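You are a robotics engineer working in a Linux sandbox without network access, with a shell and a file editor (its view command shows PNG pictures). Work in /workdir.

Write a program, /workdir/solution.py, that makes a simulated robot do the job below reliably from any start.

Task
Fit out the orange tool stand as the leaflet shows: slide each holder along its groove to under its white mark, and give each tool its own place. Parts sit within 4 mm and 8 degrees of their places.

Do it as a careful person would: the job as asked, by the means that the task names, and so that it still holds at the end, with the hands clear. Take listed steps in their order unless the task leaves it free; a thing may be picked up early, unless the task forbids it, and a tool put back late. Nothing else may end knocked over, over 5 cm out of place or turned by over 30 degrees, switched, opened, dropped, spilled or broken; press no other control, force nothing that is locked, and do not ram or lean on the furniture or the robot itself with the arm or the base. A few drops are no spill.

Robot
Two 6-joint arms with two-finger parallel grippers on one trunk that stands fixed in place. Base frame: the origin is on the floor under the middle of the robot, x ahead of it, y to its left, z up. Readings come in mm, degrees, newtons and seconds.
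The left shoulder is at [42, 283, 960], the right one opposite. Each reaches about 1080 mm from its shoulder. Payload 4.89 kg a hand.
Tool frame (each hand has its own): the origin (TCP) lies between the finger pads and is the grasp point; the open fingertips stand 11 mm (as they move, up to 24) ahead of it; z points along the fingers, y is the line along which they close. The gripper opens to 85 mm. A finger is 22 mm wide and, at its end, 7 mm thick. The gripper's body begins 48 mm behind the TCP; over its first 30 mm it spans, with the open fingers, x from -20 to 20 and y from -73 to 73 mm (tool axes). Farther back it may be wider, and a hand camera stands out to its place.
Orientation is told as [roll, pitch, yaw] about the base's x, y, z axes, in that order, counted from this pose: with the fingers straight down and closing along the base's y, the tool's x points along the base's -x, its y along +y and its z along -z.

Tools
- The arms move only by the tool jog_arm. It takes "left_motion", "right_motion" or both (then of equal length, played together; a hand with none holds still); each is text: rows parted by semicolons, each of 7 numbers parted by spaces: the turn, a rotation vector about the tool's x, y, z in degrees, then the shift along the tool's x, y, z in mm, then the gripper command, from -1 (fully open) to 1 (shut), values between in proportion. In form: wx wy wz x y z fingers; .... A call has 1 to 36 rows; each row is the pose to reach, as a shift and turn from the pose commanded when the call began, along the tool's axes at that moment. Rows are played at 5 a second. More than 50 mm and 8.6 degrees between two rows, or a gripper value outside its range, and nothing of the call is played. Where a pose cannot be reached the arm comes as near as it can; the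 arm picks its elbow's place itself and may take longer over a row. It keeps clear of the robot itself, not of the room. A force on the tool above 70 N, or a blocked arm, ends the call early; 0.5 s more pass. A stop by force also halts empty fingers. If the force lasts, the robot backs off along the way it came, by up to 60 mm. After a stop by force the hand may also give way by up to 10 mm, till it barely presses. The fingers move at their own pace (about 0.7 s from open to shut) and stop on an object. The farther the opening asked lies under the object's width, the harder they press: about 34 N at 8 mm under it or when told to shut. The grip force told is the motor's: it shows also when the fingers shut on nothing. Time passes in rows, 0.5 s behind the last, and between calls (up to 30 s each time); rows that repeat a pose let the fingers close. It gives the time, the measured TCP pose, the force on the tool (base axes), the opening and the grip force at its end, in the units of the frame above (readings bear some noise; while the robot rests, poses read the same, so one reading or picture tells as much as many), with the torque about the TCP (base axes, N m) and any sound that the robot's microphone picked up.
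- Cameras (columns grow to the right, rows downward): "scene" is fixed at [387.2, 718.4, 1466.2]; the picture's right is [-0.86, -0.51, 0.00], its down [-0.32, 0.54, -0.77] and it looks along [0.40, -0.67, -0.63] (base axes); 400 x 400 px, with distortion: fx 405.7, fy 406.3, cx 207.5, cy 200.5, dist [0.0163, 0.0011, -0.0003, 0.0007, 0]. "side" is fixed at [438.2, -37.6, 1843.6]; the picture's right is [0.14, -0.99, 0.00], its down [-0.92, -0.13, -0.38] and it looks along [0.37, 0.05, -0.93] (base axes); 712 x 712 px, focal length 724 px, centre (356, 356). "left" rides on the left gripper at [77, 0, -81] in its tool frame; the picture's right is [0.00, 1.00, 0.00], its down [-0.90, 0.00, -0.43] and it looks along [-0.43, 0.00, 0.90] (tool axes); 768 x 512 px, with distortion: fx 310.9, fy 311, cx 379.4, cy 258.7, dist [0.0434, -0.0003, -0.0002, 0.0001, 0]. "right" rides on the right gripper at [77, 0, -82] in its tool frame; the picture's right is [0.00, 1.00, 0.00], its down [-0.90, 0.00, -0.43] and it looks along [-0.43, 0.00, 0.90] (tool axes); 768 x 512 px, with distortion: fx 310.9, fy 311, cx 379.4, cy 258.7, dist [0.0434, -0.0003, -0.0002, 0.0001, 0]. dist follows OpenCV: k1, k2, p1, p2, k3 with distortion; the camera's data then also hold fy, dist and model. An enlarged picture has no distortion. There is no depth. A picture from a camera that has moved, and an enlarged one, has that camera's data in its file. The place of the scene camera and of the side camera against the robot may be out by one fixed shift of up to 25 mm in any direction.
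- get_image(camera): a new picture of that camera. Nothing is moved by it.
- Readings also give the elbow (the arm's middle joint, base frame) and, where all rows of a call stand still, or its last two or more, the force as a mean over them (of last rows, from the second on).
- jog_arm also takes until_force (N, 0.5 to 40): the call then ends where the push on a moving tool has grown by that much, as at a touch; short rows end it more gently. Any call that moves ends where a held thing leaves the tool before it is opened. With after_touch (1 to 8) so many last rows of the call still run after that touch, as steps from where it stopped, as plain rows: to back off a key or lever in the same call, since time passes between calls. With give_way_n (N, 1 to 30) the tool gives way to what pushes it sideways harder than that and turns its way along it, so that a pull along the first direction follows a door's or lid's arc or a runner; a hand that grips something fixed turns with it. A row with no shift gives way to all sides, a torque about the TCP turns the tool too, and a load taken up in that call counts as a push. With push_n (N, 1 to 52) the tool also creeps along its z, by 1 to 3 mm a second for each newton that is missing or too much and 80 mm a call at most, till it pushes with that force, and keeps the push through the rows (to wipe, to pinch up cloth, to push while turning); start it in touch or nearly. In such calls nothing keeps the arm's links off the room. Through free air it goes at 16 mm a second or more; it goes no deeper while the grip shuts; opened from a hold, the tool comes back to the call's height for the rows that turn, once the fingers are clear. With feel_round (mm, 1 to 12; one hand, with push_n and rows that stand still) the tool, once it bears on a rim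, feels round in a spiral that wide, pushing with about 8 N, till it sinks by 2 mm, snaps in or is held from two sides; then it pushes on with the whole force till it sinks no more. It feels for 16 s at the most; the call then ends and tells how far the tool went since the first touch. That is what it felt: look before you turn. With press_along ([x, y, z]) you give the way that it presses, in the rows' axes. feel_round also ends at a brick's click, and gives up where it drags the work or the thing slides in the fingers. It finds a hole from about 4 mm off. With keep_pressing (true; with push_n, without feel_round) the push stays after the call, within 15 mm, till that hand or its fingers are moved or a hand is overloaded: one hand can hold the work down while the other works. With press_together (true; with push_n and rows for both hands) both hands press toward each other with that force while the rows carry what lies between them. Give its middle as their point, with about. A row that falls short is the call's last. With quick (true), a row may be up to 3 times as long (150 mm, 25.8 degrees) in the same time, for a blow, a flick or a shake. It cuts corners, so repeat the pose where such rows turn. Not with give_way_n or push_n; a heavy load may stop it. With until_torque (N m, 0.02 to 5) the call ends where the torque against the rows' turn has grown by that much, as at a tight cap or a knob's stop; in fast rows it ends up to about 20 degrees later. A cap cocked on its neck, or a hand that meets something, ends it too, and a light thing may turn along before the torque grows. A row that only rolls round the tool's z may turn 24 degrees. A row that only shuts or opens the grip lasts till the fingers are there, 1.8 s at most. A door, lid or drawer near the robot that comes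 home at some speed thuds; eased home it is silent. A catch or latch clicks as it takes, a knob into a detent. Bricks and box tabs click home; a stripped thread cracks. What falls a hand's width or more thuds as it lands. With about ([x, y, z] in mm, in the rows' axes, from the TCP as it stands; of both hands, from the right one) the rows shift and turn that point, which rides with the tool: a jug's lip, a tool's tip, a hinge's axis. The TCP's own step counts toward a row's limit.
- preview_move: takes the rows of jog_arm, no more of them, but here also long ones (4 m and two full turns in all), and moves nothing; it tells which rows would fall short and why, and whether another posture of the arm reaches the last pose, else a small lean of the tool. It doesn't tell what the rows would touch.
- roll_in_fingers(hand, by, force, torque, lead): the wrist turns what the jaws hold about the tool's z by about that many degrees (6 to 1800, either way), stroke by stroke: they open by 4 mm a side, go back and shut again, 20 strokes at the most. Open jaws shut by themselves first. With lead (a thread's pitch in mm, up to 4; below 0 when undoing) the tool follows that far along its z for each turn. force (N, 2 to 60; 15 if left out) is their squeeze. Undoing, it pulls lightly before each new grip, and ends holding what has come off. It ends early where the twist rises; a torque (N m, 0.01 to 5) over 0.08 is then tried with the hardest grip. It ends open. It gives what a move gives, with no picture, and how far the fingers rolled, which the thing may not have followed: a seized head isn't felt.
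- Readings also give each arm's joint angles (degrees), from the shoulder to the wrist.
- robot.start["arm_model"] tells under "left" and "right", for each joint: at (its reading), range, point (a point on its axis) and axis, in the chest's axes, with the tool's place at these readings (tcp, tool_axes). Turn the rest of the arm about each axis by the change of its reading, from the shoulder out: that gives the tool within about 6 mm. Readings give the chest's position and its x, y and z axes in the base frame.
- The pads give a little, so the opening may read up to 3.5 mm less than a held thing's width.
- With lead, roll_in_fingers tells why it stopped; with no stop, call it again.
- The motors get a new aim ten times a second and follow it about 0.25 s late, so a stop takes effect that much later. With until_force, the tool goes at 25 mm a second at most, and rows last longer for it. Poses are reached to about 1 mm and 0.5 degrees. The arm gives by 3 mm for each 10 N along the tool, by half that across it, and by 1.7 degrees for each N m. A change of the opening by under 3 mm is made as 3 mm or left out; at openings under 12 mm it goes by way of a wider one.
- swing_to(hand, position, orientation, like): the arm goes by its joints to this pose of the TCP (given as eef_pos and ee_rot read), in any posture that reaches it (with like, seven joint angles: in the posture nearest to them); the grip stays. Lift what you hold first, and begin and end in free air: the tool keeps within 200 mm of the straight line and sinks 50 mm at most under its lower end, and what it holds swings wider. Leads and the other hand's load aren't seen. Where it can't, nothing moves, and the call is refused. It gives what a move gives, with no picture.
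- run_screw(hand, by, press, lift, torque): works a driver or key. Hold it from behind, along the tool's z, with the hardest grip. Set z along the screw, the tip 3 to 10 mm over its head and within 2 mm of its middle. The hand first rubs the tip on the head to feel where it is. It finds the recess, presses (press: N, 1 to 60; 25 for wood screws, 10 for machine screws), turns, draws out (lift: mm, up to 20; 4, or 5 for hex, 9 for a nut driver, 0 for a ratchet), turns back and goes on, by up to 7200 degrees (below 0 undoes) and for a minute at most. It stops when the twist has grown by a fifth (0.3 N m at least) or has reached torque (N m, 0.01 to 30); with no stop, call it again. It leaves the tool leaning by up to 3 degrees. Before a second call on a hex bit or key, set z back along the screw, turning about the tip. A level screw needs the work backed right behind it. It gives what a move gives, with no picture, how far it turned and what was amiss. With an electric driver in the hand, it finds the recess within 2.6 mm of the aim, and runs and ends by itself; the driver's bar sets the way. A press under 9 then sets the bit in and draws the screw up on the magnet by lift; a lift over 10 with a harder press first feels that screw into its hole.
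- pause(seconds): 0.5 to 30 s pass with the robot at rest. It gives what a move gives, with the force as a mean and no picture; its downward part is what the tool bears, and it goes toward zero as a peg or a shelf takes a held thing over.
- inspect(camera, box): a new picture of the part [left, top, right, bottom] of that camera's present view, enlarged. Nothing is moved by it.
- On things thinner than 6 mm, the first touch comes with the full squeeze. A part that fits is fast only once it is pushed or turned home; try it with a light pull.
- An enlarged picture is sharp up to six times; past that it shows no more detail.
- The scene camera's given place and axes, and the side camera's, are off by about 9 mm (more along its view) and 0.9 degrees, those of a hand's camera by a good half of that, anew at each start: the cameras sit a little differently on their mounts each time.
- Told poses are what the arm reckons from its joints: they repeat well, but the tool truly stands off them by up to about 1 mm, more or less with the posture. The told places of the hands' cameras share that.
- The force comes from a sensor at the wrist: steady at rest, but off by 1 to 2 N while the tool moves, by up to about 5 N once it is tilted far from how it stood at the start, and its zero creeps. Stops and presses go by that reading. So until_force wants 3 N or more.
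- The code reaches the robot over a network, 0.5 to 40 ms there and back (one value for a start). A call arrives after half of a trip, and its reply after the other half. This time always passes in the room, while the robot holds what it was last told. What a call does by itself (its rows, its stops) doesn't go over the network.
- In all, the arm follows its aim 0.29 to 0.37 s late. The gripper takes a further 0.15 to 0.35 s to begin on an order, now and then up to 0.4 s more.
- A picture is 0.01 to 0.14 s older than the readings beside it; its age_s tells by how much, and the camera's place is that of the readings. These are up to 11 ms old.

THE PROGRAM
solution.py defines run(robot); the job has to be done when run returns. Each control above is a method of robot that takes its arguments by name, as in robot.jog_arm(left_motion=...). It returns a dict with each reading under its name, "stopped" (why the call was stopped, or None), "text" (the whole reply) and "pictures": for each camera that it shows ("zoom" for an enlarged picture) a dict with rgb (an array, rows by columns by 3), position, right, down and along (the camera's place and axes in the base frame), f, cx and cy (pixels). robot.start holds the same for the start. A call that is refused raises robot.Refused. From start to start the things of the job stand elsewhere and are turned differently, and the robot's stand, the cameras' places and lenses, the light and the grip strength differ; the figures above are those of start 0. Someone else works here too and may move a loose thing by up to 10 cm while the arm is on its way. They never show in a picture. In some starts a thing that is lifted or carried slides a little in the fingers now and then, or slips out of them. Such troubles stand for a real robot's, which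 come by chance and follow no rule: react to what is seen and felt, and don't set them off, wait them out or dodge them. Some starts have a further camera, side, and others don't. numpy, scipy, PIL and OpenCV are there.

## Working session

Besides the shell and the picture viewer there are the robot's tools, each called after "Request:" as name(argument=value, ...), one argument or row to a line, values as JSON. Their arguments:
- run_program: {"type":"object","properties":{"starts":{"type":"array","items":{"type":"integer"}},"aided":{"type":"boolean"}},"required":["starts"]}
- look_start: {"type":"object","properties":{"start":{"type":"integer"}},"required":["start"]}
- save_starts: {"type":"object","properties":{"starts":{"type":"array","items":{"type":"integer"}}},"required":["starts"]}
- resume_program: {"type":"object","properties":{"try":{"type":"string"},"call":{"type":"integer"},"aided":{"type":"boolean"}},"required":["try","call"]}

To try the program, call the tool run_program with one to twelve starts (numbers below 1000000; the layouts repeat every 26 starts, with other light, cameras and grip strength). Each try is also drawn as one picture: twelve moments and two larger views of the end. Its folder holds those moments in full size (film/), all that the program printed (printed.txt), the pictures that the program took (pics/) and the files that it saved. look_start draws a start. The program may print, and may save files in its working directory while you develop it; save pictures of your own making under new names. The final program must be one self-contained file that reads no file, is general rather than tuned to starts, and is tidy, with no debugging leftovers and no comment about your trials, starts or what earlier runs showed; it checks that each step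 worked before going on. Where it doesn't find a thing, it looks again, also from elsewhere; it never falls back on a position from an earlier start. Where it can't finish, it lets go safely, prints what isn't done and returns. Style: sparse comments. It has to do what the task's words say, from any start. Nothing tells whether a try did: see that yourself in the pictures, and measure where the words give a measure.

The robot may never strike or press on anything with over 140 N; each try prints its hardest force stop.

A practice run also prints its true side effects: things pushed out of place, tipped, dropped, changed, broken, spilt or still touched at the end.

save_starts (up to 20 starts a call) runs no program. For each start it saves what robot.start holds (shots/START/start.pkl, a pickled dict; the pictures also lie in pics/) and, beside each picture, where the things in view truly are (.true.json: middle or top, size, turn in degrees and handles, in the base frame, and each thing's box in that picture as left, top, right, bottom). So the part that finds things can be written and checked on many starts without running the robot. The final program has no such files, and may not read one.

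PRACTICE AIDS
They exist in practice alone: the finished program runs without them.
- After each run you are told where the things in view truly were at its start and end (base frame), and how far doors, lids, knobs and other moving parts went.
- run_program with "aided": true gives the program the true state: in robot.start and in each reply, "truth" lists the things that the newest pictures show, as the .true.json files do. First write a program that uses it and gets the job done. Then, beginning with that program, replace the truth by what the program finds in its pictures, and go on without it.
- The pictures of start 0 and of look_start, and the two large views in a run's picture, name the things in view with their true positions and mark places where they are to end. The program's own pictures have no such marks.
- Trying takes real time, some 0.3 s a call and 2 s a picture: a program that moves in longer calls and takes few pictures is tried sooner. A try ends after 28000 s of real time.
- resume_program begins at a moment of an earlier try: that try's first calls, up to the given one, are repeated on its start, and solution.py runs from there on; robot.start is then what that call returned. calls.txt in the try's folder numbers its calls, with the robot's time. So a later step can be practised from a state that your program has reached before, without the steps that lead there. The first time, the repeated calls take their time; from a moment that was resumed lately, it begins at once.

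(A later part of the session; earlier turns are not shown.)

```bash
cd /workdir; ls; wc -l src/*; cat src/j_job.py
```

```text
ba.py
build.py
dev.py
dev_ins.py
dev_log.py
dev_resume.py
dev_short.py
dev_survey.py
dev_x.py
ed.py
lg.sh
lib.py
mall.sh
meas.py
mock.py
mont.py
pics
runs
shots
solution.py
src
src_bak_013
src_bak_015
src_bak_015ok
src_bak_019
src_bak_024
src_bak_025
start0
su.py
t1.py
t10.py
t11.py
t12.py
t13.py
t14.py
t15.py
t16.py
t17.py
t18.py
t19.py
t2.py
t20.py
t21.py
t22.py
t23.py
t24.py
t25.py
t26.py
t27.py
t28.py
t29.py
t3.py
t30.py
t31.py
t32.py
t33.py
t34.py
t35.py
t36.py
t37.py
t4.py
t5.py
t6.py
t7.py
t8.py
t9.py
tr.py
v.py
   223 src/a_geom.py
    46 src/b_stand.py
   145 src/c_arm.py
   226 src/d_parts.py
   208 src/e_vision.py
   115 src/f_search.py
   207 src/g_hand.py
   278 src/h_shop.py
   211 src/i_plan.py
   521 src/j_job.py
  2180 total


# ---------------------------------------------------------------- the steps of the leaflet

class Step:
    """A part, its support, its place in the support's frame and the poses in that frame that lead there."""

    def __init__(self, part, support, place, way):
        self.part, self.support, self.place, self.way = part, support, place, np.array(way)
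        self.tried, self.trouble = [], None

    @property
    def goal(self):
        return self.support.T @ self.place

    @property
    def path(self):
        return self.support.T @ self.way

    def carried(self, shop):
        bodies = shop.bodies(self.part)
        gap = gaps(moved(self.path, self.part.model.balls), bodies).min(axis=0)
        return np.where([body is self.support for body in bodies], FAR, gap)

    def options(self, shop):
        return [Options(shop, arm, self.part, self.path, CLEAR, self.carried(shop), blindness=self.blindness) for arm in shop.arms]

    def blindness(self, cameras):
        """A cost for cameras that look at the work from behind the board's face."""
        return np.clip(apply(inv(self.support.T), cameras[:, :3, 3])[:, 0] / 4 + 2, 0, 10)

    def sight(self, shop, arm):
        """Looks at the load and its support. Returns what gives the tool's pose for the part's in the support's frame."""
        view = arm.look()
        shop.sight_load(arm, view)
        support, hand = self.sight_support(shop, view), inv(arm.hold)
        return lambda local: support @ local @ hand

    def error(self):
        """How far the part's middle is from its place, in the support's axes."""
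        return apply(inv(self.support.T), self.part.middle) - apply(self.place, self.part.shape.middle)

    def correction(self):
        """Points at which to push the part, the way to push it and the fingers' opening, if it needs that."""
        return None


class Hang(Step):
    """A holder enters its groove at one end of the board, tipped back a little, which gives it the most play.
    If it can only be held for so far, it is pushed for the rest."""

    def __init__(self, part, board, side, tongue_width, flank, held_for=np.inf):
        mark, self.groove = MARKS[part.name]
        self.side, self.flank, self.mouth = side, flank, side * (BOARD_END + tongue_width / 2)
        self.length = abs(self.mouth - mark)
        self.depth = min(held_for, self.length)
        way = [shift(-35, 0, 20) @ self.entered(-10), self.entered(-10)]
        way += [self.entered(d) for d in np.linspace(0, self.depth, int(self.depth / 40) + 2)]
        super().__init__(part, board, hung(part.name, mark), way)

    def entered(self, depth):
        return shift(-0.9, self.mouth - self.side * depth, self.groove + 1.3) @ turn(EY, 3) @ shift(0, 0, -NECK)

    def sight_support(self, shop, view):
        return shop.sight_board(view, self.part.middle)

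    def deliver(self, shop, arm):
        along = -self.side * self.support.T[:3, 1]
        arm.line(self.sight(shop, arm)(self.entered(-10)), 8, until_force=6)
        for x, z in (0, 0), (0, 0), (0, 3), (0, -3), (-2, 0):
            tool = self.sight(shop, arm)
            arm.reach(tool(shift(x, 0, z) @ self.entered(-4)))
            arm.feel(along)
            if self.progress(arm, tool) > 12 and self.runs_true(shop, arm):
                tool, depth = self.sight(shop, arm), self.held_depth(shop, arm)
                for _ in range(4):
                    if abs(depth - self.progress(arm, tool)) > 1:
                        arm.line(shift((depth - self.progress(arm, tool)) * along) @ arm.aim, 5, until_force=12)
                if self.progress(arm, tool) > 30:
                    return
            arm.line(shift((-10 - self.progress(arm, tool)) * along) @ arm.aim, 5)
        arm.line(tool(self.way[0]))
        raise Trouble(f"the {self.part.name} does not enter its groove")

    def held_depth(self, shop, arm):
        """How far the hand goes with the holder: as far as it is free to."""
        depths = np.linspace(self.depth, self.length, 9)
        paths = self.support.T @ np.array([[self.entered(d) for d in row] for row in np.linspace(self.depth, depths, 6)])
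        rating = Rating(shop, arm, self.part, paths @ inv(arm.hold), arm.opening, arm.opening + SPARE, CLEAR)
        free = (rating.cost < rating.cost[0] + 2) & ~rating.blocked.any(axis=1) & (rating.q[0, :, 4] * arm.q[4] > 0)
        return depths[free].max(initial=self.depth)

    def progress(self, arm, tool):
        return -self.side * (arm.T[:3, 3] - tool(self.entered(0))[:3, 3]) @ self.support.T[:3, 1]

    def runs_true(self, shop, arm):
        """Whether the held holder lies level and in line with its groove."""
        self.sight(shop, arm)
        local = inv(self.support.T) @ self.part.T
        x, _, z = apply(local, (0, 0, NECK))
        return abs(x + 1) < 4.5 and abs(z - self.groove - 1) < 6 and abs(local[2, 1]) < 0.15

    def find(self, shop, view):
        return shop.sight_holder(view, self.part, self.part.middle) is not None

    def correction(self):
        miss = self.error()[1]
        if abs(miss) > 1.8:
            return [(x, self.flank[0] * np.sign(miss), self.flank[1]) for x in (-20, -38)], -miss * self.support.T[:3, 1], 0


class Stow(Step):
    """A part goes on a holder."""

    def __init__(self, part, holder, place, way):
        super().__init__(part, holder, place, way)
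        holder.tenants.append(part)

    def sight_support(self, shop, view):
        T = shop.sight_holder(view, self.support, self.part.middle)
        return shop.sight_board(view, self.part.middle) @ inv(shop.board.T) @ self.support.T if T is None else T

    def find(self, shop, view):
        support = self.sight_support(shop, view)
        starts = [inv(self.support.T) @ self.part.T, self.place]
        fits = [Fit([view], self.part.shape, support @ start, self.freedom, shop.bodies(self.part)) for start in starts]
        fit = max(fits, key=lambda fit: fit.agreement)
        if fit.agreement > 0.4 and fit.seen > 25:
            self.part.T = self.support.T @ inv(support) @ fit.T
            return True


class Lower(Stow):
    """A part goes straight down into its holder, by so far, until it is felt to stand."""

    freedom = freedoms((1, 1, 1.5), (0.7, 0.7, 0.4))

    def __init__(self, part, holder, place, depth):
        self.depth = depth
        super().__init__(part, holder, place, [shift(0, 0, z) @ place for z in np.linspace(depth + 14, 0, 4)])

    def deliver(self, shop, arm):
        for along, across in (0, 0), (-4.5, 0), (4.5, 0), (0, 2), (-8, 0), (8, 0), (0, -2):
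            tool = self.sight(shop, arm)
            ray = unit(-apply(inv(self.support.T) @ tool(self.way[0]), CAMERA[:3, 3])[:2] + self.place[:2, 3])
            x, y = along * ray + across * ray[::-1] * (1, -1)
            arm.reach(tool(shift(x, y, self.depth + 6) @ self.place))
            if arm.line(tool(shift(x, y, self.depth - 8) @ self.place), 1.5, until_force=3):
                arm.line(tool(shift(0, 0, 4) @ self.place), 5, until_force=5)
                free = arm.line(tool(shift(0, 0, -6) @ self.place), 1, until_force=3)
                if not free and (arm.T[:3, 3] - tool(self.place)[:3, 3])[2] < 4:
                    return
            arm.line(tool(self.way[0]), 15)
        raise Trouble(f"the {self.part.name} does not go in")


class Loop(Stow):
    """A ring goes over a peg. If it has to be let go early, it is pushed for the rest."""

    freedom = freedoms((1, 2.5, 2.5), (2.5, 0.7, 0.7))

    def __init__(self, part, peg, bore, middle, let_go):
        def at(x, drop=0):
            return shift(x, 0, PEG_HEIGHT - drop) @ turn(EY, -90)

        way = [at(-95), at(-67), at(let_go), at(let_go, bore - 6)]
        super().__init__(part, peg, at(middle, bore - 7), way)

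    def deliver(self, shop, arm):
        tool = self.sight(shop, arm)
        arm.reach(tool(self.way[0]))
        for local in self.way[1:-1]:
            if not arm.line(tool(local), 4, until_force=4):
                arm.line(tool(self.way[0]))
                raise Trouble(f"the {self.part.name} catches on its peg")
        arm.line(tool(self.way[-1]), 2, until_force=3)

    def correction(self):
        miss = self.error()[0]
        if miss < -2:
            front = -self.support.T[:3, 0] * self.part.shape.high[2] + 10 * EZ
            return [front @ self.part.T[:3, :3]], -miss * self.support.T[:3, 0], 40


def leaflet(parts, board):
    """The leaflet's panels, each with its steps."""
    def in_rack(rack, names, level, depths):
        return [Lower(parts[name], parts[rack], shift(HOLE_DEPTH, y, level), depth)
                for name, y, depth in zip(names, (-HOLE_PITCH, 0, HOLE_PITCH), depths)]

    return [[Hang(parts["pocket"], board, -1, 50, (31, 16))],
            [Lower(parts["cork block"], parts["pocket"], shift(-22.8, 0, 37.6), 28)],
            [Hang(parts["walnut rack"], board, 1, 70, (56, 14), 55)],
            in_rack("walnut rack", ("gold centre", "black centre", "silver centre"), 27.7 - 40, (40, 40, 40)),
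            [Hang(parts["beech rack"], board, 1, 70, (56, 11), 55)],
            in_rack("beech rack", ("blue tool", "green tool", "red tool"), 21.7, (85, 75, 60)),
            [Hang(parts[peg], board, -1, 34, (6.5, PEG_HEIGHT)) for peg in ("inner peg", "outer peg")],
            [Loop(parts["tape"], parts["outer peg"], 25, -18.2, -18.2), Loop(parts["disc"], parts["inner peg"], 13, -12.2, -42)]]


# ---------------------------------------------------------------- the job

class Fitter(Workshop):
    def __init__(self, robot):
        super().__init__(robot)
        self.panels = leaflet(self.parts, self.board)
        self.step_of = {step.part: step for step in self.steps}
        self.lanes = Body("lanes", plain(box((-95, 70), (-325, 325), (0, 300)), box((0, 400), (-260, 260), (0, 300))))

    @property
    def steps(self):
        return sum(self.panels, [])

    def arrange(self, panel):
        """Fills a rack from its other end if the hands get at it much better that way."""
        costs = []
        for _ in range(2):
            panel.reverse()
            costs.append(0)
            for step in panel:
                with self.turn_of(step):
                    costs[-1] += min(np.min(step.part.model.lifting_costs + place.cost) for place in step.options(self))
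        if costs[0] + 3 < costs[1]:
            panel.reverse()

    @contextlib.contextmanager
    def turn_of(self, step):
        """Plans as if the steps before this one were done."""
        earlier = [(s, s.part.T) for s in self.steps[:self.steps.index(step)] if not s.part.placed]
        for s, _ in earlier:
            s.part.T, s.part.placed = s.goal, True
        try:
            yield
        finally:
            for s, T in earlier:
                s.part.T, s.part.placed = T, False

    def take(self, pick):
        arm = pick.arm
        try:
            self.go(arm, pick.start, WIDE_OPEN if self.roomy(arm, pick.start, WIDE_OPEN) else pick.ready)
            self.confirm(arm.look(), pick.part)
            self.grasp(pick)
        except Trouble as trouble:
            if not isinstance(trouble, Moved):
                self.step_of[pick.part].tried.append(pick)
            raise

    def grasp(self, pick):
        arm, part = pick.arm, pick.part
        grasp, arm.asked = part.T @ pick.hand, pick.ready
        arm.line(grasp @ shift(pick.back))
        arm.reach(grasp @ shift(0.7 * pick.back))
        arm.line(grasp, 5, until_force=6)
        if apart(arm.T, grasp)[0] < 3.5:
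            arm.grip(pick.width - 11)
            if pick.width - 6 < arm.opening < pick.width + 4:
                arm.load, arm.hold, arm.pick = part, pick.hold, pick
                for away in pick.away:
                    arm.line(grasp @ away, 12)
                return
            arm.grip(pick.ready)
        arm.line(grasp @ shift(pick.back), 15)
        raise Trouble(f"the fingers missed the {part.name}")

    def let_go(self, arm, back=CLEAR):
        part, arm.load = arm.load, None
        part.T = arm.T @ arm.hold
        arm.grip(arm.opening + SPARE)
        arm.line(arm.aim @ shift(0, 0, -back), back / 3)

    def free_spot(self, arm, swept=np.zeros((0, 4))):
        """A free spot of the bench for the load, best one from which it can be taken to its place: the load's pose
        there, the joint angles above it and whether it is such a one. None if there is no spot."""
        part, step, count = arm.load, self.step_of[arm.load], 6000
        self.sight_load(arm, arm.look())
        self.lanes.T = self.board.T
        with self.turn_of(step):
            places = step.options(self)
        for rest in sorted(part.model.rests, key=lambda rest: angle(rest[2, :3], part.model.rests[0][2, :3])):
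            low, high = BENCH_LOW + part.shape.radius + 12, (120, 500)
            spots = np.c_[np.zeros((count, 2)), self.rng.uniform(-180, 180, count), self.rng.uniform(low, high, (count, 2)), np.zeros(count)]
            spots = self.board.T @ twists(spots) @ rest @ part.model.symmetries[self.rng.integers(len(part.model.symmetries), size=count)]
            spots = spots[~np.isnan(joints(arm.hand, spots @ inv(arm.hold))[:, 0])][:1500]
            balls = moved(spots, part.model.balls[::1 + len(part.model.balls) // 40] + (0, 0, 0, 25))
            room = gaps(balls, self.bodies(part, self.fixed["bench"]) + [self.lanes]).min(axis=1) + 25
            centres = apply(spots, [part.shape.middle])
            low = swept[swept[:, 2] - swept[:, 3] < self.board.T[2, 3] + 100]
            room = np.minimum(room, np.min(norm(centres - low[:, :3]) - low[:, 3], axis=1, initial=200) - part.shape.radius + 5)
            spots, room = spots[room > 10], room[room > 10]
            rating = Rating(self, arm, part, lifts(spots) @ inv(arm.hold), arm.opening, arm.opening + SPARE, CLEAR)
            cost = rating.cost + 3 * (1 - room / 55) ** 2 + 20 * rating.blocked.any(axis=1)
            best = []
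            for i in np.argsort(cost + self.rng.uniform(0, 1, len(cost)))[:24]:
                if cost[i] < 20:
                    with self.turn_of(step):
                        onward = direct_pick(self, part, spots[i], places)
                    best.append((onward is None, cost[i] + (onward.cost if onward else 0), i))
            if best:
                useless, _, i = min(best)
                return spots[i], rating.q[0, i], not useless

    def set_down(self, arm, spot):
        if spot is None:
            raise Trouble(f"there is no room to put the {arm.load.name} down")
        part, (T, above, _) = arm.load, spot
        self.go(arm, above)
        self.sight_load(arm, arm.look())
        seat = T @ inv(arm.hold)
        arm.line(shift(0, 0, 7) @ seat, 5, until_force=5)
        arm.line(shift(0, 0, -2) @ seat, 0.6, until_force=3)
        self.let_go(arm)
        part.T = T

    def hand_over(self, giver, places):
        """Passes the load to the other hand, and back if need be. Returns the arm that holds it as its place needs."""
        for _ in range(3):
            q, pick, suits = handover(self, giver, places)
            self.go(giver, q)
            self.sight_load(giver, giver.look())
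            pick.arm.asked = pick.ready
            pick.arm.travel(pick.start, self.bodies())
            self.grasp(pick)
            self.let_go(giver, APART)
            self.park(giver)
            giver = pick.arm
            self.sight_load(giver, giver.look())
            if suits:
                break
        return giver

    def move_aside(self, part, swept, depth=0):
        pick = any_pick(self, part, self.step_of[part].tried)
        if pick is None or depth > 2:
            raise Stuck(f"the {part.name} is in the way")
        if pick.blockers:
            return self.move_aside(pick.blockers[0], np.vstack([swept, pick.swept]), depth + 1)
        self.take(pick)
        self.set_down(pick.arm, self.free_spot(pick.arm, swept))

    def fetch(self, step):
        """Takes the step's part in a way that suits its place, after moving it or what is in the way if need be."""
        choosy = True
        for _ in range(8):
            for part in self.parts.values():
                if part.T is None and (part is step.part or part.last_seen is not None):
                    self.seek(part)
            places = step.options(self)
            if min(place.cost.min() for place in places) == np.inf:
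                break
            direct = direct_pick(self, step.part, step.part.T, places, step.tried)
            best = best_place(self, step.part, places)
            if direct and choosy and direct.cost > best.cost + 9 + 6 * len(direct.blockers):
                direct = None
            pick = direct or any_pick(self, step.part, step.tried)
            if pick is None:
                raise Stuck(f"the {step.part.name} is out of reach")
            hindered = pick if direct or pick.blockers else best
            if hindered.blockers:
                self.move_aside(hindered.blockers[0], hindered.swept)
                continue
            self.take(pick)
            if direct:
                return pick.arm
            spot, choosy = self.free_spot(pick.arm), False
            if spot is None or not spot[-1]:
                return self.hand_over(pick.arm, places)
            self.set_down(pick.arm, spot)
        raise Stuck(f"there is no way to take the {step.part.name} to its place")

    def bring(self, arm, step):
        """Carries the load to the start of its way."""
        hands = step.part.model.symmetries @ inv(arm.hold)
        rating = Rating(self, arm, step.part, step.path[:, None] @ hands, arm.opening, arm.opening + SPARE, CLEAR, step.carried(self))
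        i = np.argmin(rating.cost)
        if rating.cost[i] == np.inf or rating.blocked[i].any():
            raise Trouble(f"the {step.part.name} is held the wrong way")
        arm.hold = inv(hands[i])
        self.go(arm, rating.q[0, i])

    def push(self, part, points, way, opening):
        """Pushes a hung part along a way with the fingertips, at the first point they get at, or clears the room for that."""
        along, length = unit(way), norm(way)
        turns = np.array([swing(EZ, along) @ turn(EZ, spin) @ turn(EY, tilt)
                          for spin in range(0, 360, 10) for tilt in range(-100, 101, 10)])
        edge = 11 * np.clip(3 * turns[:, :3, 0] @ along, -1, 1)[:, None] * EX + fingertip(opening) * EZ
        turns[:, :3, 3] = apply(part.T, points[0]) - 25 * along - np.einsum("nij,nj->ni", turns[:, :3, :3], edge)
        for _ in range(8):
            balls = moved(inv(part.T) @ turns, gripper(opening))
            gap = part.shape.distance(balls[..., :3]) - balls[..., 3]
            turns[:, :3, 3] += gap.min(axis=1)[:, None] * along
        turns = turns[(gap[:, :FINGER_BALLS].min(axis=1) < 0.2) & (gap[:, FINGER_BALLS:].min(axis=1) > 2)]
        tools = np.array([shift(d * along) @ turns for d in np.linspace(-12, length, int(length / 40) + 2)])
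        tools = np.concatenate([tools[:1] @ shift(0, 0, -CLEAR), tools])
        slant, choices = 1 - turns[:, :3, 2] @ along, []
        for arm in self.arms:
            rating = Rating(self, arm, part, tools, opening, opening, CLEAR)
            cost = rating.cost + 0.5 * arm.parked + (2 * slant + 20 * turns[:, 2, 1] ** 2 if opening else slant ** 2)
            choices.append((cost.min(), arm, rating, np.argmin(cost)))
        cost, arm, rating, i = min(choices, key=lambda choice: choice[0])
        if cost == np.inf:
            return points[1:] and self.push(part, points[1:], way, opening)
        if rating.blockers(i):
            return self.move_aside(rating.blockers(i)[0], arm.balls(rating.q[:, i], opening).reshape(-1, 4))
        self.go(arm, rating.q[0, i], opening)
        arm.reach(tools[1, i])
        arm.line(shift((length + 12) * along) @ arm.aim, 4, until_force=12)
        gone = np.clip((arm.T[:3, 3] - turns[i, :3, 3]) @ along, 0, None)
        part.move(shift(gone * along) @ part.T)
        arm.line(shift(-6 * along) @ arm.aim)
        arm.line(arm.aim @ shift(0, 0, -CLEAR), 15)

    def faces(self, arm, step):
        """Whether the camera has a near view of the part, and one from the front unless it is far off its place."""
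        camera = arm.T @ CAMERA
        x, y, z = apply(inv(camera), step.part.middle)
        sideways = abs(unit(step.part.middle - camera[:3, 3]) @ self.board.T[:3, 1])
        return z < 280 and abs(x) < 0.6 * z and -0.55 * z < y < 0.3 * z and (sideways < 0.55 or abs(step.error()[1]) > 10)

    def check(self, step):
        """Finds the part near where it was left on the stand, from more sides if need be."""
        part, views = step.part, []
        arm = next((arm for arm in self.arms if self.faces(arm, step)), None)
        for _ in range(3):
            if views or arm is None:
                _, arm, q = self.vantage(self.arms, part.middle[None], np.ones(1), 190, views, (1, 0, -0.9), (0, 0.2, 0.3))
                if arm is None:
                    break
                self.go(arm, q, WIDE_OPEN)
            if arm.asked < WIDE_OPEN and self.roomy(arm, arm.q, WIDE_OPEN):
                arm.grip(WIDE_OPEN)
            views.append(arm.look())
            if step.find(self, views[-1]):
                return
        self.lose(part)
        raise Trouble(f"the {part.name} is not on the stand")

    def settle(self, step):
        """Checks a part on the stand and pushes it to its place if it is short of it. Tools that rattle in a rack
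        make it wander, so a filled rack is steadied by a touch first."""
        self.check(step)
        for _ in range(4):
            if step.correction() is not None and step.part.contents and "rack" in step.part.name:
                self.push(step.part, [(step.part.shape.low[0], 0, step.flank[1])], 2 * self.board.T[:3, 0], 0)
                self.check(step)
            if step.correction() is not None:
                self.push(step.part, *step.correction())
                self.check(step)
        distance, degrees = step.part.off(step.goal)
        if distance > 4 or degrees > 8:
            raise Trouble(f"the {step.part.name} is {distance:.0f} mm and {degrees:.0f} degrees off its place")

    def do(self, step):
        part = step.part
        if not part.placed:
            if step.trouble and isinstance(step, Stow):
                self.settle(self.step_of[step.support])
            arm = self.fetch(step)
            step.tried.append(arm.pick)
            self.bring(arm, step)
            try:
                step.deliver(self, arm)
            except Dropped:
                part.T, arm.load = arm.T @ arm.hold, None
            if arm.load:
                self.let_go(arm)
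            part.placed = True
        self.settle(step)

    def recover(self, trouble):
        """Frees the hands after a trouble."""
        for arm in self.arms:
            for _ in range(2):
                try:
                    if arm.load and not isinstance(trouble, Dropped):
                        self.set_down(arm, self.free_spot(arm))
                except Trouble as further:
                    trouble = further
            if arm.load:
                part = arm.load
                if not isinstance(trouble, Dropped):
                    arm.line(shift(0, 0, -400) @ arm.aim, 5, until_force=4)
                    self.let_go(arm)
                part.T, arm.load = arm.T @ arm.hold, None
                self.lose(part)

    def work(self, step):
        """Tries a step until it is done or patience is used up."""
        patience = 6
        while patience > 0 and (step.support is self.board or step.support.placed):
            try:
                self.do(step)
                step.trouble = None
                return
            except Trouble as trouble:
                step.trouble, patience = trouble, patience - trouble.weight
                self.recover(trouble)
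        step.trouble = step.trouble or f"the {step.support.name} is not up"

    def fit_out(self):
        """Does the steps in their order, then goes over them once more to see that all still holds."""
        self.survey()
        for panel in self.panels:
            if len(panel) == 3:
                self.arrange(panel)
            for step in panel:
                self.work(step)
        for step in self.steps + [step for step in self.steps[::-1] if "rack" in step.part.name and step.part.placed]:
            self.work(step)
        for arm in self.arms:
            self.park(arm)
        for step in self.steps:
            if step.trouble:
                print(f"Not done: the {step.part.name}, because {step.trouble}.")


def run(robot):
    try:
        Fitter(robot).fit_out()
    except Trouble as trouble:
        print(f"The stand is not fitted out, because {trouble}.")
```

```bash
cd /workdir; cat src/g_hand.py src/h_shop.py
```

```text
# ---------------------------------------------------------------- moving

class Trouble(Exception):
    """A step did not go as planned. weight is what that takes from the patience with the step."""
    weight = 1


class Dropped(Trouble):
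    pass


class Moved(Trouble):
    weight = 0.4


class Stuck(Trouble):
    weight = 3


STRIDE = np.array([14, 14, 9, 5, 5, 3.0])


class Arm:
    """One arm: its readings, the pose it was last told, its camera and what it holds."""

    def __init__(self, robot, hand, rng):
        self.robot, self.hand, self.rng = robot, hand, rng
        self.mount, self.asked = np.eye(4), WIDE_OPEN
        self.other = self.load = self.hold = self.pick = None
        self.read(robot.start)
        self.aim = self.T
        self.side, self.rest = FLIP[hand][1, 1], self.q

    def read(self, reply):
        rot, place, self.opening, force, angles = (reply[f"{self.hand}_{key}"] for key in
                                                   ("ee_rot", "eef_pos", "opening", "contact_force", "joint angles"))
        self.T = pose(Rotation.from_euler("xyz", rot, degrees=True).as_matrix(), place) @ FINGERS_DOWN
        self.force, self.q = np.array(force, float), np.delete(np.array(angles, float), 2)

    @property
    def parked(self):
        return np.abs(self.q - self.rest).max() < 3

    def look(self):
        """An undistorted picture of the camera's whole view."""
        rows, columns = self.robot.start["pictures"][self.hand]["rgb"].shape[:2]
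        reply = self.robot.inspect(camera=self.hand, box=[0, 0, columns, rows])
        balls = [arm.balls(arm.q[None], arm.opening)[0] for arm in (self, self.other)]
        return View(reply["pictures"]["zoom"], self.T, self.mount, np.vstack([balls[0][:-3], balls[1]]))

    def play(self, poses, **options):
        """Takes the tool through the poses. Returns False if it was stopped on the way."""
        while poses:
            back, rows = inv(self.aim), []
            for T in poses[:36]:
                if apart(self.aim, T)[1] > 150:
                    break
                step = back @ T
                rows.append(" ".join(f"{v:.4f}" for v in (*np.degrees(rotvec(step)), *step[:3, 3], 1 - self.asked / 42.5)))
            reply = self.robot.jog_arm(**{self.hand + "_motion": ";".join(rows)}, **options)
            if not self.arrived(reply, poses[len(rows) - 1]):
                return False
            poses = poses[len(rows):]
        return True

    def arrived(self, reply, T):
        self.read(reply)
        distance, degrees = apart(T, self.T)
        there = not reply["stopped"] and distance < 8 and degrees < 4
        self.aim = T if there else self.T
        if self.load and self.pick.width > THIN and self.opening < self.asked + 2.5:
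            raise Dropped(f"the {self.load.name} left the fingers")
        return there

    def unbend(self, q):
        """Swings by the joints to q, which lies just past the straight wrist that the tool's poses cannot lead through."""
        T = tool_poses(self.hand, q)[0]
        turns = Rotation.from_matrix((T @ inv(FINGERS_DOWN))[:3, :3]).as_euler("xyz", degrees=True)
        try:
            return self.arrived(self.robot.swing_to(hand=self.hand, position=T[:3, 3].tolist(), orientation=turns.tolist(),
                                                    like=np.insert(q, 2, 0).tolist()), T)
        except self.robot.Refused:
            return False

    def grip(self, opening):
        self.asked = float(np.clip(opening, 0, WIDE_OPEN))
        self.play([self.aim])

    def line(self, T, step=40.0, **options):
        distance, degrees = apart(self.aim, T)
        return self.play(blend(self.aim, T, int(max(distance / step, degrees / min(step, 7))) + 1) + [T], **options)

    def reach(self, T):
        """Goes straight to a pose and makes up for what the arm falls short by."""
        if self.line(T) and sum(apart(T, self.T)) > 0.3:
            self.aim = self.T
            self.play([T, T])

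    def feel(self, direction):
        """Presses lightly along a direction, feels round for an opening and goes into it."""
        self.play([self.aim], push_n=3, feel_round=4, press_along=(direction @ self.aim[:3, :3]).tolist())
        self.aim = self.T

    def balls(self, q, opening, load=None):
        """The arm, the balls of a load in the tool's frame, and the gripper, for rows of joint angles."""
        T = tool_poses(self.hand, q)
        carried = [] if load is None else [moved(T, load)]
        return np.concatenate([arm_balls(self.hand, q), *carried, moved(T, gripper(opening))], axis=1)

    def own_gap(self, balls, other_q):
        """How far these balls keep from the trunk, the arm's own links and the other arm."""
        body = np.concatenate([balls[:, :33], balls[:, -9:]], axis=1)
        other = self.other.balls(other_q[None], WIDE_OPEN)
        return np.min([(balls[:, 20:, 0] - balls[:, 20:, 3]).min(axis=1) - 200,
                       3 * ball_gaps(balls[:, -3:], balls[:, :24]) + 35, 3 * ball_gaps(balls[:, -31:-3], balls[:, :20]) - 30,
                       ball_gaps(body, np.concatenate([other[:, :33], other[:, -9:]], axis=1)) - 35], axis=0)

    def clearance(self, q, bodies):
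        load = moved(self.hold, self.load.model.balls) if self.load else None
        balls = self.balls(q, max(self.opening, self.asked), load)
        return np.minimum(gaps(balls, bodies).min(axis=1, initial=FAR), self.own_gap(balls, self.other.q))

    def way(self, goal, bodies, allowed=None):
        """Joint angles to pass on a free way to goal, or None. allowed tells where the tool may go."""
        ends = np.array([self.q, goal])
        tips, room = tool_poses(self.hand, ends)[:, :3, 3], self.clearance(ends, bodies)

        def free(q):
            places = tool_poses(self.hand, q)[:, :3, 3]
            away = norm(places[:, None] - tips)
            good = self.clearance(q, bodies) > np.minimum((room - 1 + 0.12 * away).min(axis=1), 16)
            return good if allowed is None else good & (allowed(places) | (away.min(axis=1) < 60))

        def free_between(a, b):
            q, change = np.linspace(a, b, int(norm((b - a) * STRIDE) / 14) + 3), np.abs(b - a)
            return (a[4] * b[4] > 0 or change[4] > 0.6 * change.max()) and free(q[::4]).all() and free(q).all()

        def shortened(nodes):
            way, i = [], 0
            while i < len(nodes) - 1:
                i = next(j for j in range(len(nodes) - 1, i, -1) if j == i + 1 or free_between(nodes[i], nodes[j]))
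                way.append(nodes[i])
            return way

        if free_between(*ends):
            return [goal]
        nodes, known = ends, {}
        for count in 400, 800, 1600, 1600:
            share = np.clip(self.rng.uniform(-0.3, 1.3, (count, 1)), 0, 1)
            straight, size = ends[0] + share * (ends[1] - ends[0]), self.rng.uniform(0.05, 1, (count, 1))
            T = tool_poses(self.hand, straight)
            T[:, :3, 3] += size * self.rng.uniform((-350, -250, -40), (120, 250, 350), (count, 3))
            T[:, :3, :3] = Rotation.from_rotvec(0.25 * size * self.rng.normal(size=(count, 3))).as_matrix() @ T[:, :3, :3]
            q = joints(self.hand, T, np.sign(straight[:, 4]))
            if ends[0, 4] * ends[1, 4] < 0:
                near = np.c_[q[:, :3], straight[::-1, 3], np.full(count, 30), straight[::-1, 5]][:count // 4]
                q = np.vstack([q[count // 4:], near, near * (1, 1, 1, 1, -1, 1)])
            q = q[~np.isnan(q[:, 0])]
            nodes = np.vstack([nodes, q[free(q)]])
            length = cdist(nodes * STRIDE, nodes * STRIDE)
            cost = (length + 20) ** 2 * (length <= np.sort(length, axis=1)[:, min(40, len(nodes) - 1), None])
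            for _ in range(150):
                for (i, j), good in known.items():
                    if not good:
                        cost[i, j] = cost[j, i] = 0
                before, path = dijkstra(cost, False, 0, return_predecessors=True)[1], [1]
                while path[-1] > 0:
                    path.append(before[path[-1]])
                if path[-1] < 0:
                    break
                edges = list(zip(path, path[1:]))
                known.update({(i, j): free_between(nodes[i], nodes[j]) for i, j in edges if (i, j) not in known})
                if all(known[edge] for edge in edges):
                    return shortened(nodes[path[::-1]])
        return None

    def travel(self, goal, bodies, allowed=None):
        """Goes through free air to the joint angles goal."""
        way = self.way(goal, bodies, allowed)
        if way is None:
            raise Trouble("there is no free way for the arm")
        nodes = [self.q]
        for a, b in zip([self.q] + way, way):
            if a[4] * b[4] < 0:
                before, after = (a + (b - a) * (a[4] - side * LEAST_BEND * np.sign(a[4])) / (a[4] - b[4]) for side in (1, -1))
                if not (self.follow(nodes + [before]) and self.unbend(after)):
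                    raise Trouble("the wrist did not swing over")
                nodes = [self.q]
            nodes.append(b)
        if not self.follow(nodes):
            raise Trouble("the arm was stopped on its way")
        self.aim = self.T

    def follow(self, nodes):
        """Takes the joints straight from node to node, slowing down at each."""
        poses, self.aim = [], self.T
        for a, b in zip(nodes, nodes[1:]):
            share = np.linspace(0, 1, 41)
            fine = tool_poses(self.hand, a + share[:, None] * (b - a))
            least = np.abs(b - a).max() / 400 + 1e-6
            time = np.cumsum([0] + [max(d / 45, r / 7.7, least) for d, r in map(apart, fine, fine[1:])])
            steps = np.r_[0.4, np.ones(int(time[-1])), 0.5, 0.15]
            share = np.interp(np.cumsum(steps) / steps.sum() * time[-1], time, share)
            poses += list(tool_poses(self.hand, a + share[:, None] * (b - a)))
        return self.play(poses + poses[-1:])


# ---------------------------------------------------------------- looking

LIKELY = 0.29
SLIPS = twists(np.array([*itertools.product([0], (-12, 0, 12), [0], (-6, 0, 6), [0], (-3, 4, 11)),
                         *itertools.product((-8, 0, 8), [0], (-8, 0, 8), [0], [0], [0])], float))


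def past_board(eyes, points):
    """Which lines of sight the board hides, all in the stand's frame."""
    hidden = False
    for x in 0, 18:
        a, b = eyes - x * EX, points - x * EX
        cross = a + (b - a) * (a[..., :1] / ((a - b)[..., :1] + 1e-9))
        hidden |= (a[..., 0] * b[..., 0] < 0) & (np.abs(cross[..., 1]) < BOARD_END + 8) & (cross[..., 2] < BOARD_TOP + 8)
    return hidden


class Workshop:
    """What is known of the bench, and how to learn more by looking."""

    def __init__(self, robot):
        self.rng = np.random.default_rng(1)
        self.left, self.right = self.arms = [Arm(robot, hand, self.rng) for hand in HANDS]
        self.left.other, self.right.other = self.right, self.left
        self.fixed = {name: Body(name, shape) for name, shape in furniture().items()}
        self.board = self.fixed["board"]
        self.parts = {name: Part(name, model) for kind, model in models().items()
                      for name in (("inner peg", "outer peg") if kind == "peg" else (kind,))}
        self.unexplored = Body("unexplored bench", plain(box((-282, 411), (-451, 960), (0, 115))))

    def bodies(self, *but):
        everything = [*self.fixed.values(), *self.parts.values(), self.unexplored]
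        return [body for body in everything if body.T is not None and body not in but]

    def park(self, arm):
        if not arm.parked:
            arm.travel(arm.rest, self.bodies())

    def roomy(self, arm, q, opening):
        return gaps(arm.balls(q[None], opening), self.bodies()).min() > 7

    def go(self, arm, q, opening=None):
        """Parks the other arm and travels to q; a load stays over the bench. Empty fingers take on the opening."""
        def over_bench(places):
            return np.all(apply(inv(self.board.T), places)[:, :2] > BENCH_LOW + 20, axis=1)

        self.park(arm.other)
        if opening is not None and (opening < arm.asked or self.roomy(arm, arm.q, opening)):
            arm.asked = opening
        arm.travel(q, self.bodies(arm.load), over_bench if arm.load else None)
        if opening is not None and arm.asked != opening:
            arm.grip(opening)

    def vantage(self, arms, points, need, distance, used=(), along=(0.2, 0, -1), spread=(0.5, 0.5, 0), count=4000):
        """The gain, arm and joint angles from which a camera sees the most of the points, from a new side."""
        rng = self.rng
        target = points[rng.choice(len(points), count, p=need / need.sum())]
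        along = unit(rng.normal(along, spread, (count, 3))) @ self.board.T[:3, :3].T
        right = unit(np.cross(rng.normal(size=(count, 3)), along))
        eyes = target - along * distance * rng.uniform(0.85, 1.3, (count, 1))
        cameras = np.tile(np.eye(4), (count, 1, 1))
        cameras[:, :3] = np.stack([right, np.cross(along, right), along, eyes], axis=-1)
        cameras = cameras @ turn(EX, -12)
        options = []
        for arm in arms:
            q = joints(arm.hand, cameras @ inv(CAMERA))
            index = np.flatnonzero(~np.isnan(q[:, 0]))[:3000]
            local = apply(inv(cameras[index]), points)
            x, y = local[..., 0] / local[..., 2], local[..., 1] / local[..., 2]
            seen = (local[..., 2] > 0) & (np.abs(x) < 1.0) & (y > -0.68) & (y < 0.15)
            seen &= ~past_board(apply(inv(self.board.T), eyes[index])[:, None], apply(inv(self.board.T), points))
            gain = (seen * worth(eyes[index, None] - points, distance)) @ need
            gain *= np.exp(-norm((q[index] - arm.q) * STRIDE) / 3000) * (1 - 0.5 * strain(q[index]))
            for view in used:
                gain *= np.clip(norm(eyes[index] - view.T[:3, 3]) / (0.5 * distance), 0.1, 1)
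            options += [(g, arm, q[i]) for g, i in zip(gain, index) if g > 0]
        options.sort(key=lambda option: -option[0])
        for gain, arm, q in options[:300]:
            balls = arm.balls(q[None], WIDE_OPEN)
            if min(gaps(balls, self.bodies()).min(), arm.own_gap(balls, arm.other.rest)[0]) > 18:
                return gain, arm, q
        return 0, None, None

    def view_of(self, points, used, distance=220, arms=None, along=(0.2, 0, -1), spread=(0.5, 1, 0)):
        """A picture of the points from a new side, in a list that is empty if there is no such side."""
        points = np.atleast_2d(points)
        for scale in 1, 1.5, 2.2:
            _, arm, q = self.vantage(arms or self.arms, points, np.ones(len(points)), scale * distance, used, along,
                                     scale * np.array(spread), 40000 // len(points))
            if arm:
                self.go(arm, q, WIDE_OPEN)
                return [arm.look()]
        return []

    def locate_stand(self):
        """Looks round from where the hands start, then has each of them look at the stand's face."""
        fixed = [fixed_view(picture) for name, picture in self.left.robot.start["pictures"].items() if name not in HANDS]
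        homes, views = [shift(arm.T[:3, 3]) for arm in self.arms], []
        for yaw, pitch in (0, -35), (-40, -35), (40, -35), (-70, -20), (0, -15):
            for arm, home in zip(self.arms, homes):
                q = joints(arm.hand, home @ turn(EZ, yaw) @ turn(EY, pitch) @ FINGERS_DOWN)
                if arm.own_gap(arm.balls(q, WIDE_OPEN), arm.other.q)[0] > 0:
                    arm.travel(q[0], [])
                    views.append(arm.look())
            self.board.T = find_stand(fixed + views, self.rng)
            if self.board.T is not None and self.calibrate(views):
                break
        else:
            raise Trouble("the orange stand is not to be seen")
        self.unexplored.T = self.board.T
        self.choose_rests()
        face = apply(self.board.T, [(-10, y, z) for y in (-BOARD_END, 0, BOARD_END) for z in (0, BOARD_TOP)])
        for arm in self.arms:
            views += self.view_of(face, (), 400, [arm], (1, 0, -0.8), (0, 0.5, 0.1))
        self.calibrate(views)
        return views

    def choose_rests(self):
        for arm in self.arms:
            rests = joints(arm.hand, [shift(400, y * arm.side, z) @ FINGERS_DOWN for y in (560, 480, 400) for z in (1170, 1260)])
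            arm.rest = rests[np.argmax(gaps(arm.balls(rests, WIDE_OPEN) + (0, 0, 0, 25), self.bodies()).min(axis=1))]

    def calibrate(self, views):
        found = calibrate(views, self.board, self.fixed["feet"].shape, [arm.mount for arm in self.arms])
        for body in self.fixed.values():
            body.T = self.board.T
        return found

    def bench_points(self, spacing, centre=None, radius=np.inf):
        x, y = np.meshgrid(np.arange(BENCH_LOW[0] + 10, BENCH_HIGH[0], spacing), np.arange(BENCH_LOW[1] + 10, 560, spacing))
        points = np.c_[x.ravel(), y.ravel(), np.zeros(x.size)]
        points = apply(self.board.T, points[self.board.shape.distance(points + 15 * EZ) > 5])
        return points if centre is None else points[norm((points - centre)[:, :2]) < radius]

    def search(self, views, centre=None, radius=np.inf):
        screens = [self.fixed[name] for name in ("board", "posts", "block", "clamp post", "shelf")]
        return Search(views, self.bench_points(4.5, centre, radius), self.bench_points(20), screens)

    def explore(self, arms, points, need, used, distance=300):
        """Takes a picture of the points that need it most, and lessens their need."""
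        gain, arm, q = self.vantage(arms, points + 15 * EZ, need, distance, used)
        if gain < 0.004 * len(points):
            return []
        self.go(arm, q, WIDE_OPEN)
        view = arm.look()
        need *= 1 - 0.6 * worth(view.T[:3, 3] - points, distance) * view.shows(points + 15 * EZ, [self.board])
        return [view]

    def survey(self):
        """Finds the stand, then the parts."""
        views = self.locate_stand()
        points = self.bench_points(35)
        x, y = apply(inv(self.board.T), points)[:, :2].T
        need, close = np.where((x < 0) | (y > 0), 1.0, 0.5), []
        for _ in range(10):
            close += self.explore(self.arms, points, need, close)
        views += close
        self.calibrate(views)
        for looks in self.behind_board, self.fill_in, self.fill_in, self.fill_in, None:
            search = self.search(views)
            for part in self.parts.values():
                if part.T is None:
                    score, T = search.find(part.model, self.bodies(self.unexplored))
                    part.T = T if score > LIKELY else None
            if looks is None or all(part.T is not None for part in self.parts.values()):
                break
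            looks(views)
        self.unexplored.T = None

    def behind_board(self, views):
        """Adds pictures along the back of the board."""
        for y in 150, -150, 0:
            views += self.view_of(apply(self.board.T, (34, y, 40)), views, 260)

    def fill_in(self, views):
        """Adds pictures of what the others show least."""
        points = self.bench_points(35)
        need = np.exp(-3 * sum(worth(view.T[:3, 3] - points, 300) * view.shows(points + 15 * EZ, [self.board]) for view in views))
        for _ in range(2):
            views += self.explore(self.arms, points, need, views)

    def seek(self, part):
        """Looks for a part that is not where it was: first near there, then all over the bench."""
        views = []
        for centre, radius, looks in [(part.last_seen, 150, 3)] * (part.last_seen is not None) + [(None, np.inf, 10)]:
            points = self.bench_points(30, centre, radius)
            need = np.ones(len(points))
            for k in range(looks if len(points) else 0):
                views += self.explore(self.arms, points, need, views)
                if k == 4:
                    self.behind_board(views)
                score, T = self.search(views, centre, radius).find(part.model, self.bodies(part), fallen=True)
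                if score > LIKELY:
                    middle = apply(T, part.shape.middle)
                    closer = self.view_of(middle, views)
                    views += closer
                    score, T = self.search(views, middle, 60).find(part.model, self.bodies(part), fallen=True)
                    if score > LIKELY and self.search(closer or views, middle, 60).judge(part.model, T, self.bodies(part))[0] > LIKELY - 0.05:
                        part.T = T
                        return
        part.last_seen = None
        raise Stuck(f"the {part.name} is not to be found")

    def lose(self, part):
        part.last_seen, part.T, part.placed = part.middle, None, False

    def confirm(self, view, target):
        """Brings the loose parts in a view up to date. Raises Moved if the target or another one has been moved."""
        changed = []
        for part in [part for part in self.bodies() if isinstance(part, Part) and not part.placed]:
            others, T, tilt = self.bodies(part), part.T, 0.5 if part.upright else 3
            if part is not target and norm(part.middle - view.T[:3, 3]) > 330:
                continue
            freedom = freedoms((tilt, tilt, 3), (3, 3, 0.4))
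            fit = Fit([view], part.shape, T, freedom, others)
            if part is not target and (fit.seen < 40 or fit.agreement > 0.35):
                continue
            search = self.search([view], part.middle, 125)
            here = search.judge(part.model, fit.T, others)[0]
            score, elsewhere = search.find(part.model, others)
            rival = Fit([view], part.shape, elsewhere, freedom, others) if score > max(1.2 * here, LIKELY) else fit
            if rival.agreement > fit.agreement + 0.05:
                part.T = rival.T
            elif part is target and here < LIKELY - 0.08 and fit.agreement < 0.4:
                self.lose(part)
                raise Moved(f"the {part.name} is gone")
            elif part is target:
                part.T = fit.T
            if max(part.off(T)) > 6:
                changed.append(part.name)
        if changed:
            raise Moved(f"the {changed[0]} has moved")

    def sight_load(self, arm, view):
        """Measures how the load sits in the fingers."""
        part, pads = arm.load, apply(inv(arm.hold), (fingertip(arm.opening) - 12) * EZ)
        freedom, others = freedoms((1.5, 6, 1.5), (4, 0.7, 4), arm.T), self.bodies(part)

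        def fit(spreads, slip=np.eye(4)):
            return Fit([view], part.shape, arm.T @ slip @ arm.hold, freedom, others, spreads + (0.5, 0.3), pads)

        def merit(trial):
            return trial.agreement - 0.004 * sum(apart(trial.T @ shift(pads), arm.T @ arm.hold @ shift(pads)))

        best = max(fit((0.8,)), fit((2.5, 1)), key=merit)
        if merit(best) < 0.68:
            best = max(best, *(fit((1.8, 0.8), slip) for slip in SLIPS), key=merit)
        if best.agreement > 0.25:
            arm.hold = inv(arm.T) @ best.T
        elif arm.pick.width < THIN:
            raise Dropped(f"the {part.name} is not in the fingers")
        part.T = arm.T @ arm.hold

    def sight_board(self, view, near):
        """The board's pose as this picture shows it, the truest near a point."""
        fit = Fit([view], self.board.shape, self.board.T, freedoms((0.1, 0.1, 0.15), (1, 1, 1)), self.bodies(self.board),
                  (1.5, 0.7, 0.4), apply(inv(self.board.T), near))
        return fit.T if fit.agreement > 0.4 else self.board.T

    def sight_holder(self, view, holder, near):
        """The pose of a hung holder as this picture shows it, or None. What is on the holder moves with it."""
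        board, others = self.sight_board(view, near), self.bodies(holder, *holder.contents)
        y = (inv(self.board.T) @ holder.T)[1, 3]

        def fit(offset):
            contents = [Body(part.name, part.shape, shift(offset * board[:3, 1]) @ part.T) for part in holder.contents]
            return Fit([view], holder.shape, board @ hung(holder.name, y + offset),
                       freedoms((0.15, 0.4, 0.2), (0.3, 3, 0.3), board), others + contents, (2.5, 1, 0.5))

        best = fit(0)
        if best.agreement < 0.65 and best.seen > 30:
            best = max([best, *map(fit, range(-48, 49, 8))], key=lambda trial: trial.agreement + 0.05 * (trial is best))
        if best.agreement < 0.45 or best.seen < 30:
            return None
        holder.move(self.board.T @ hung(holder.name, (inv(board) @ best.T)[1, 3]))
        return best.T
```

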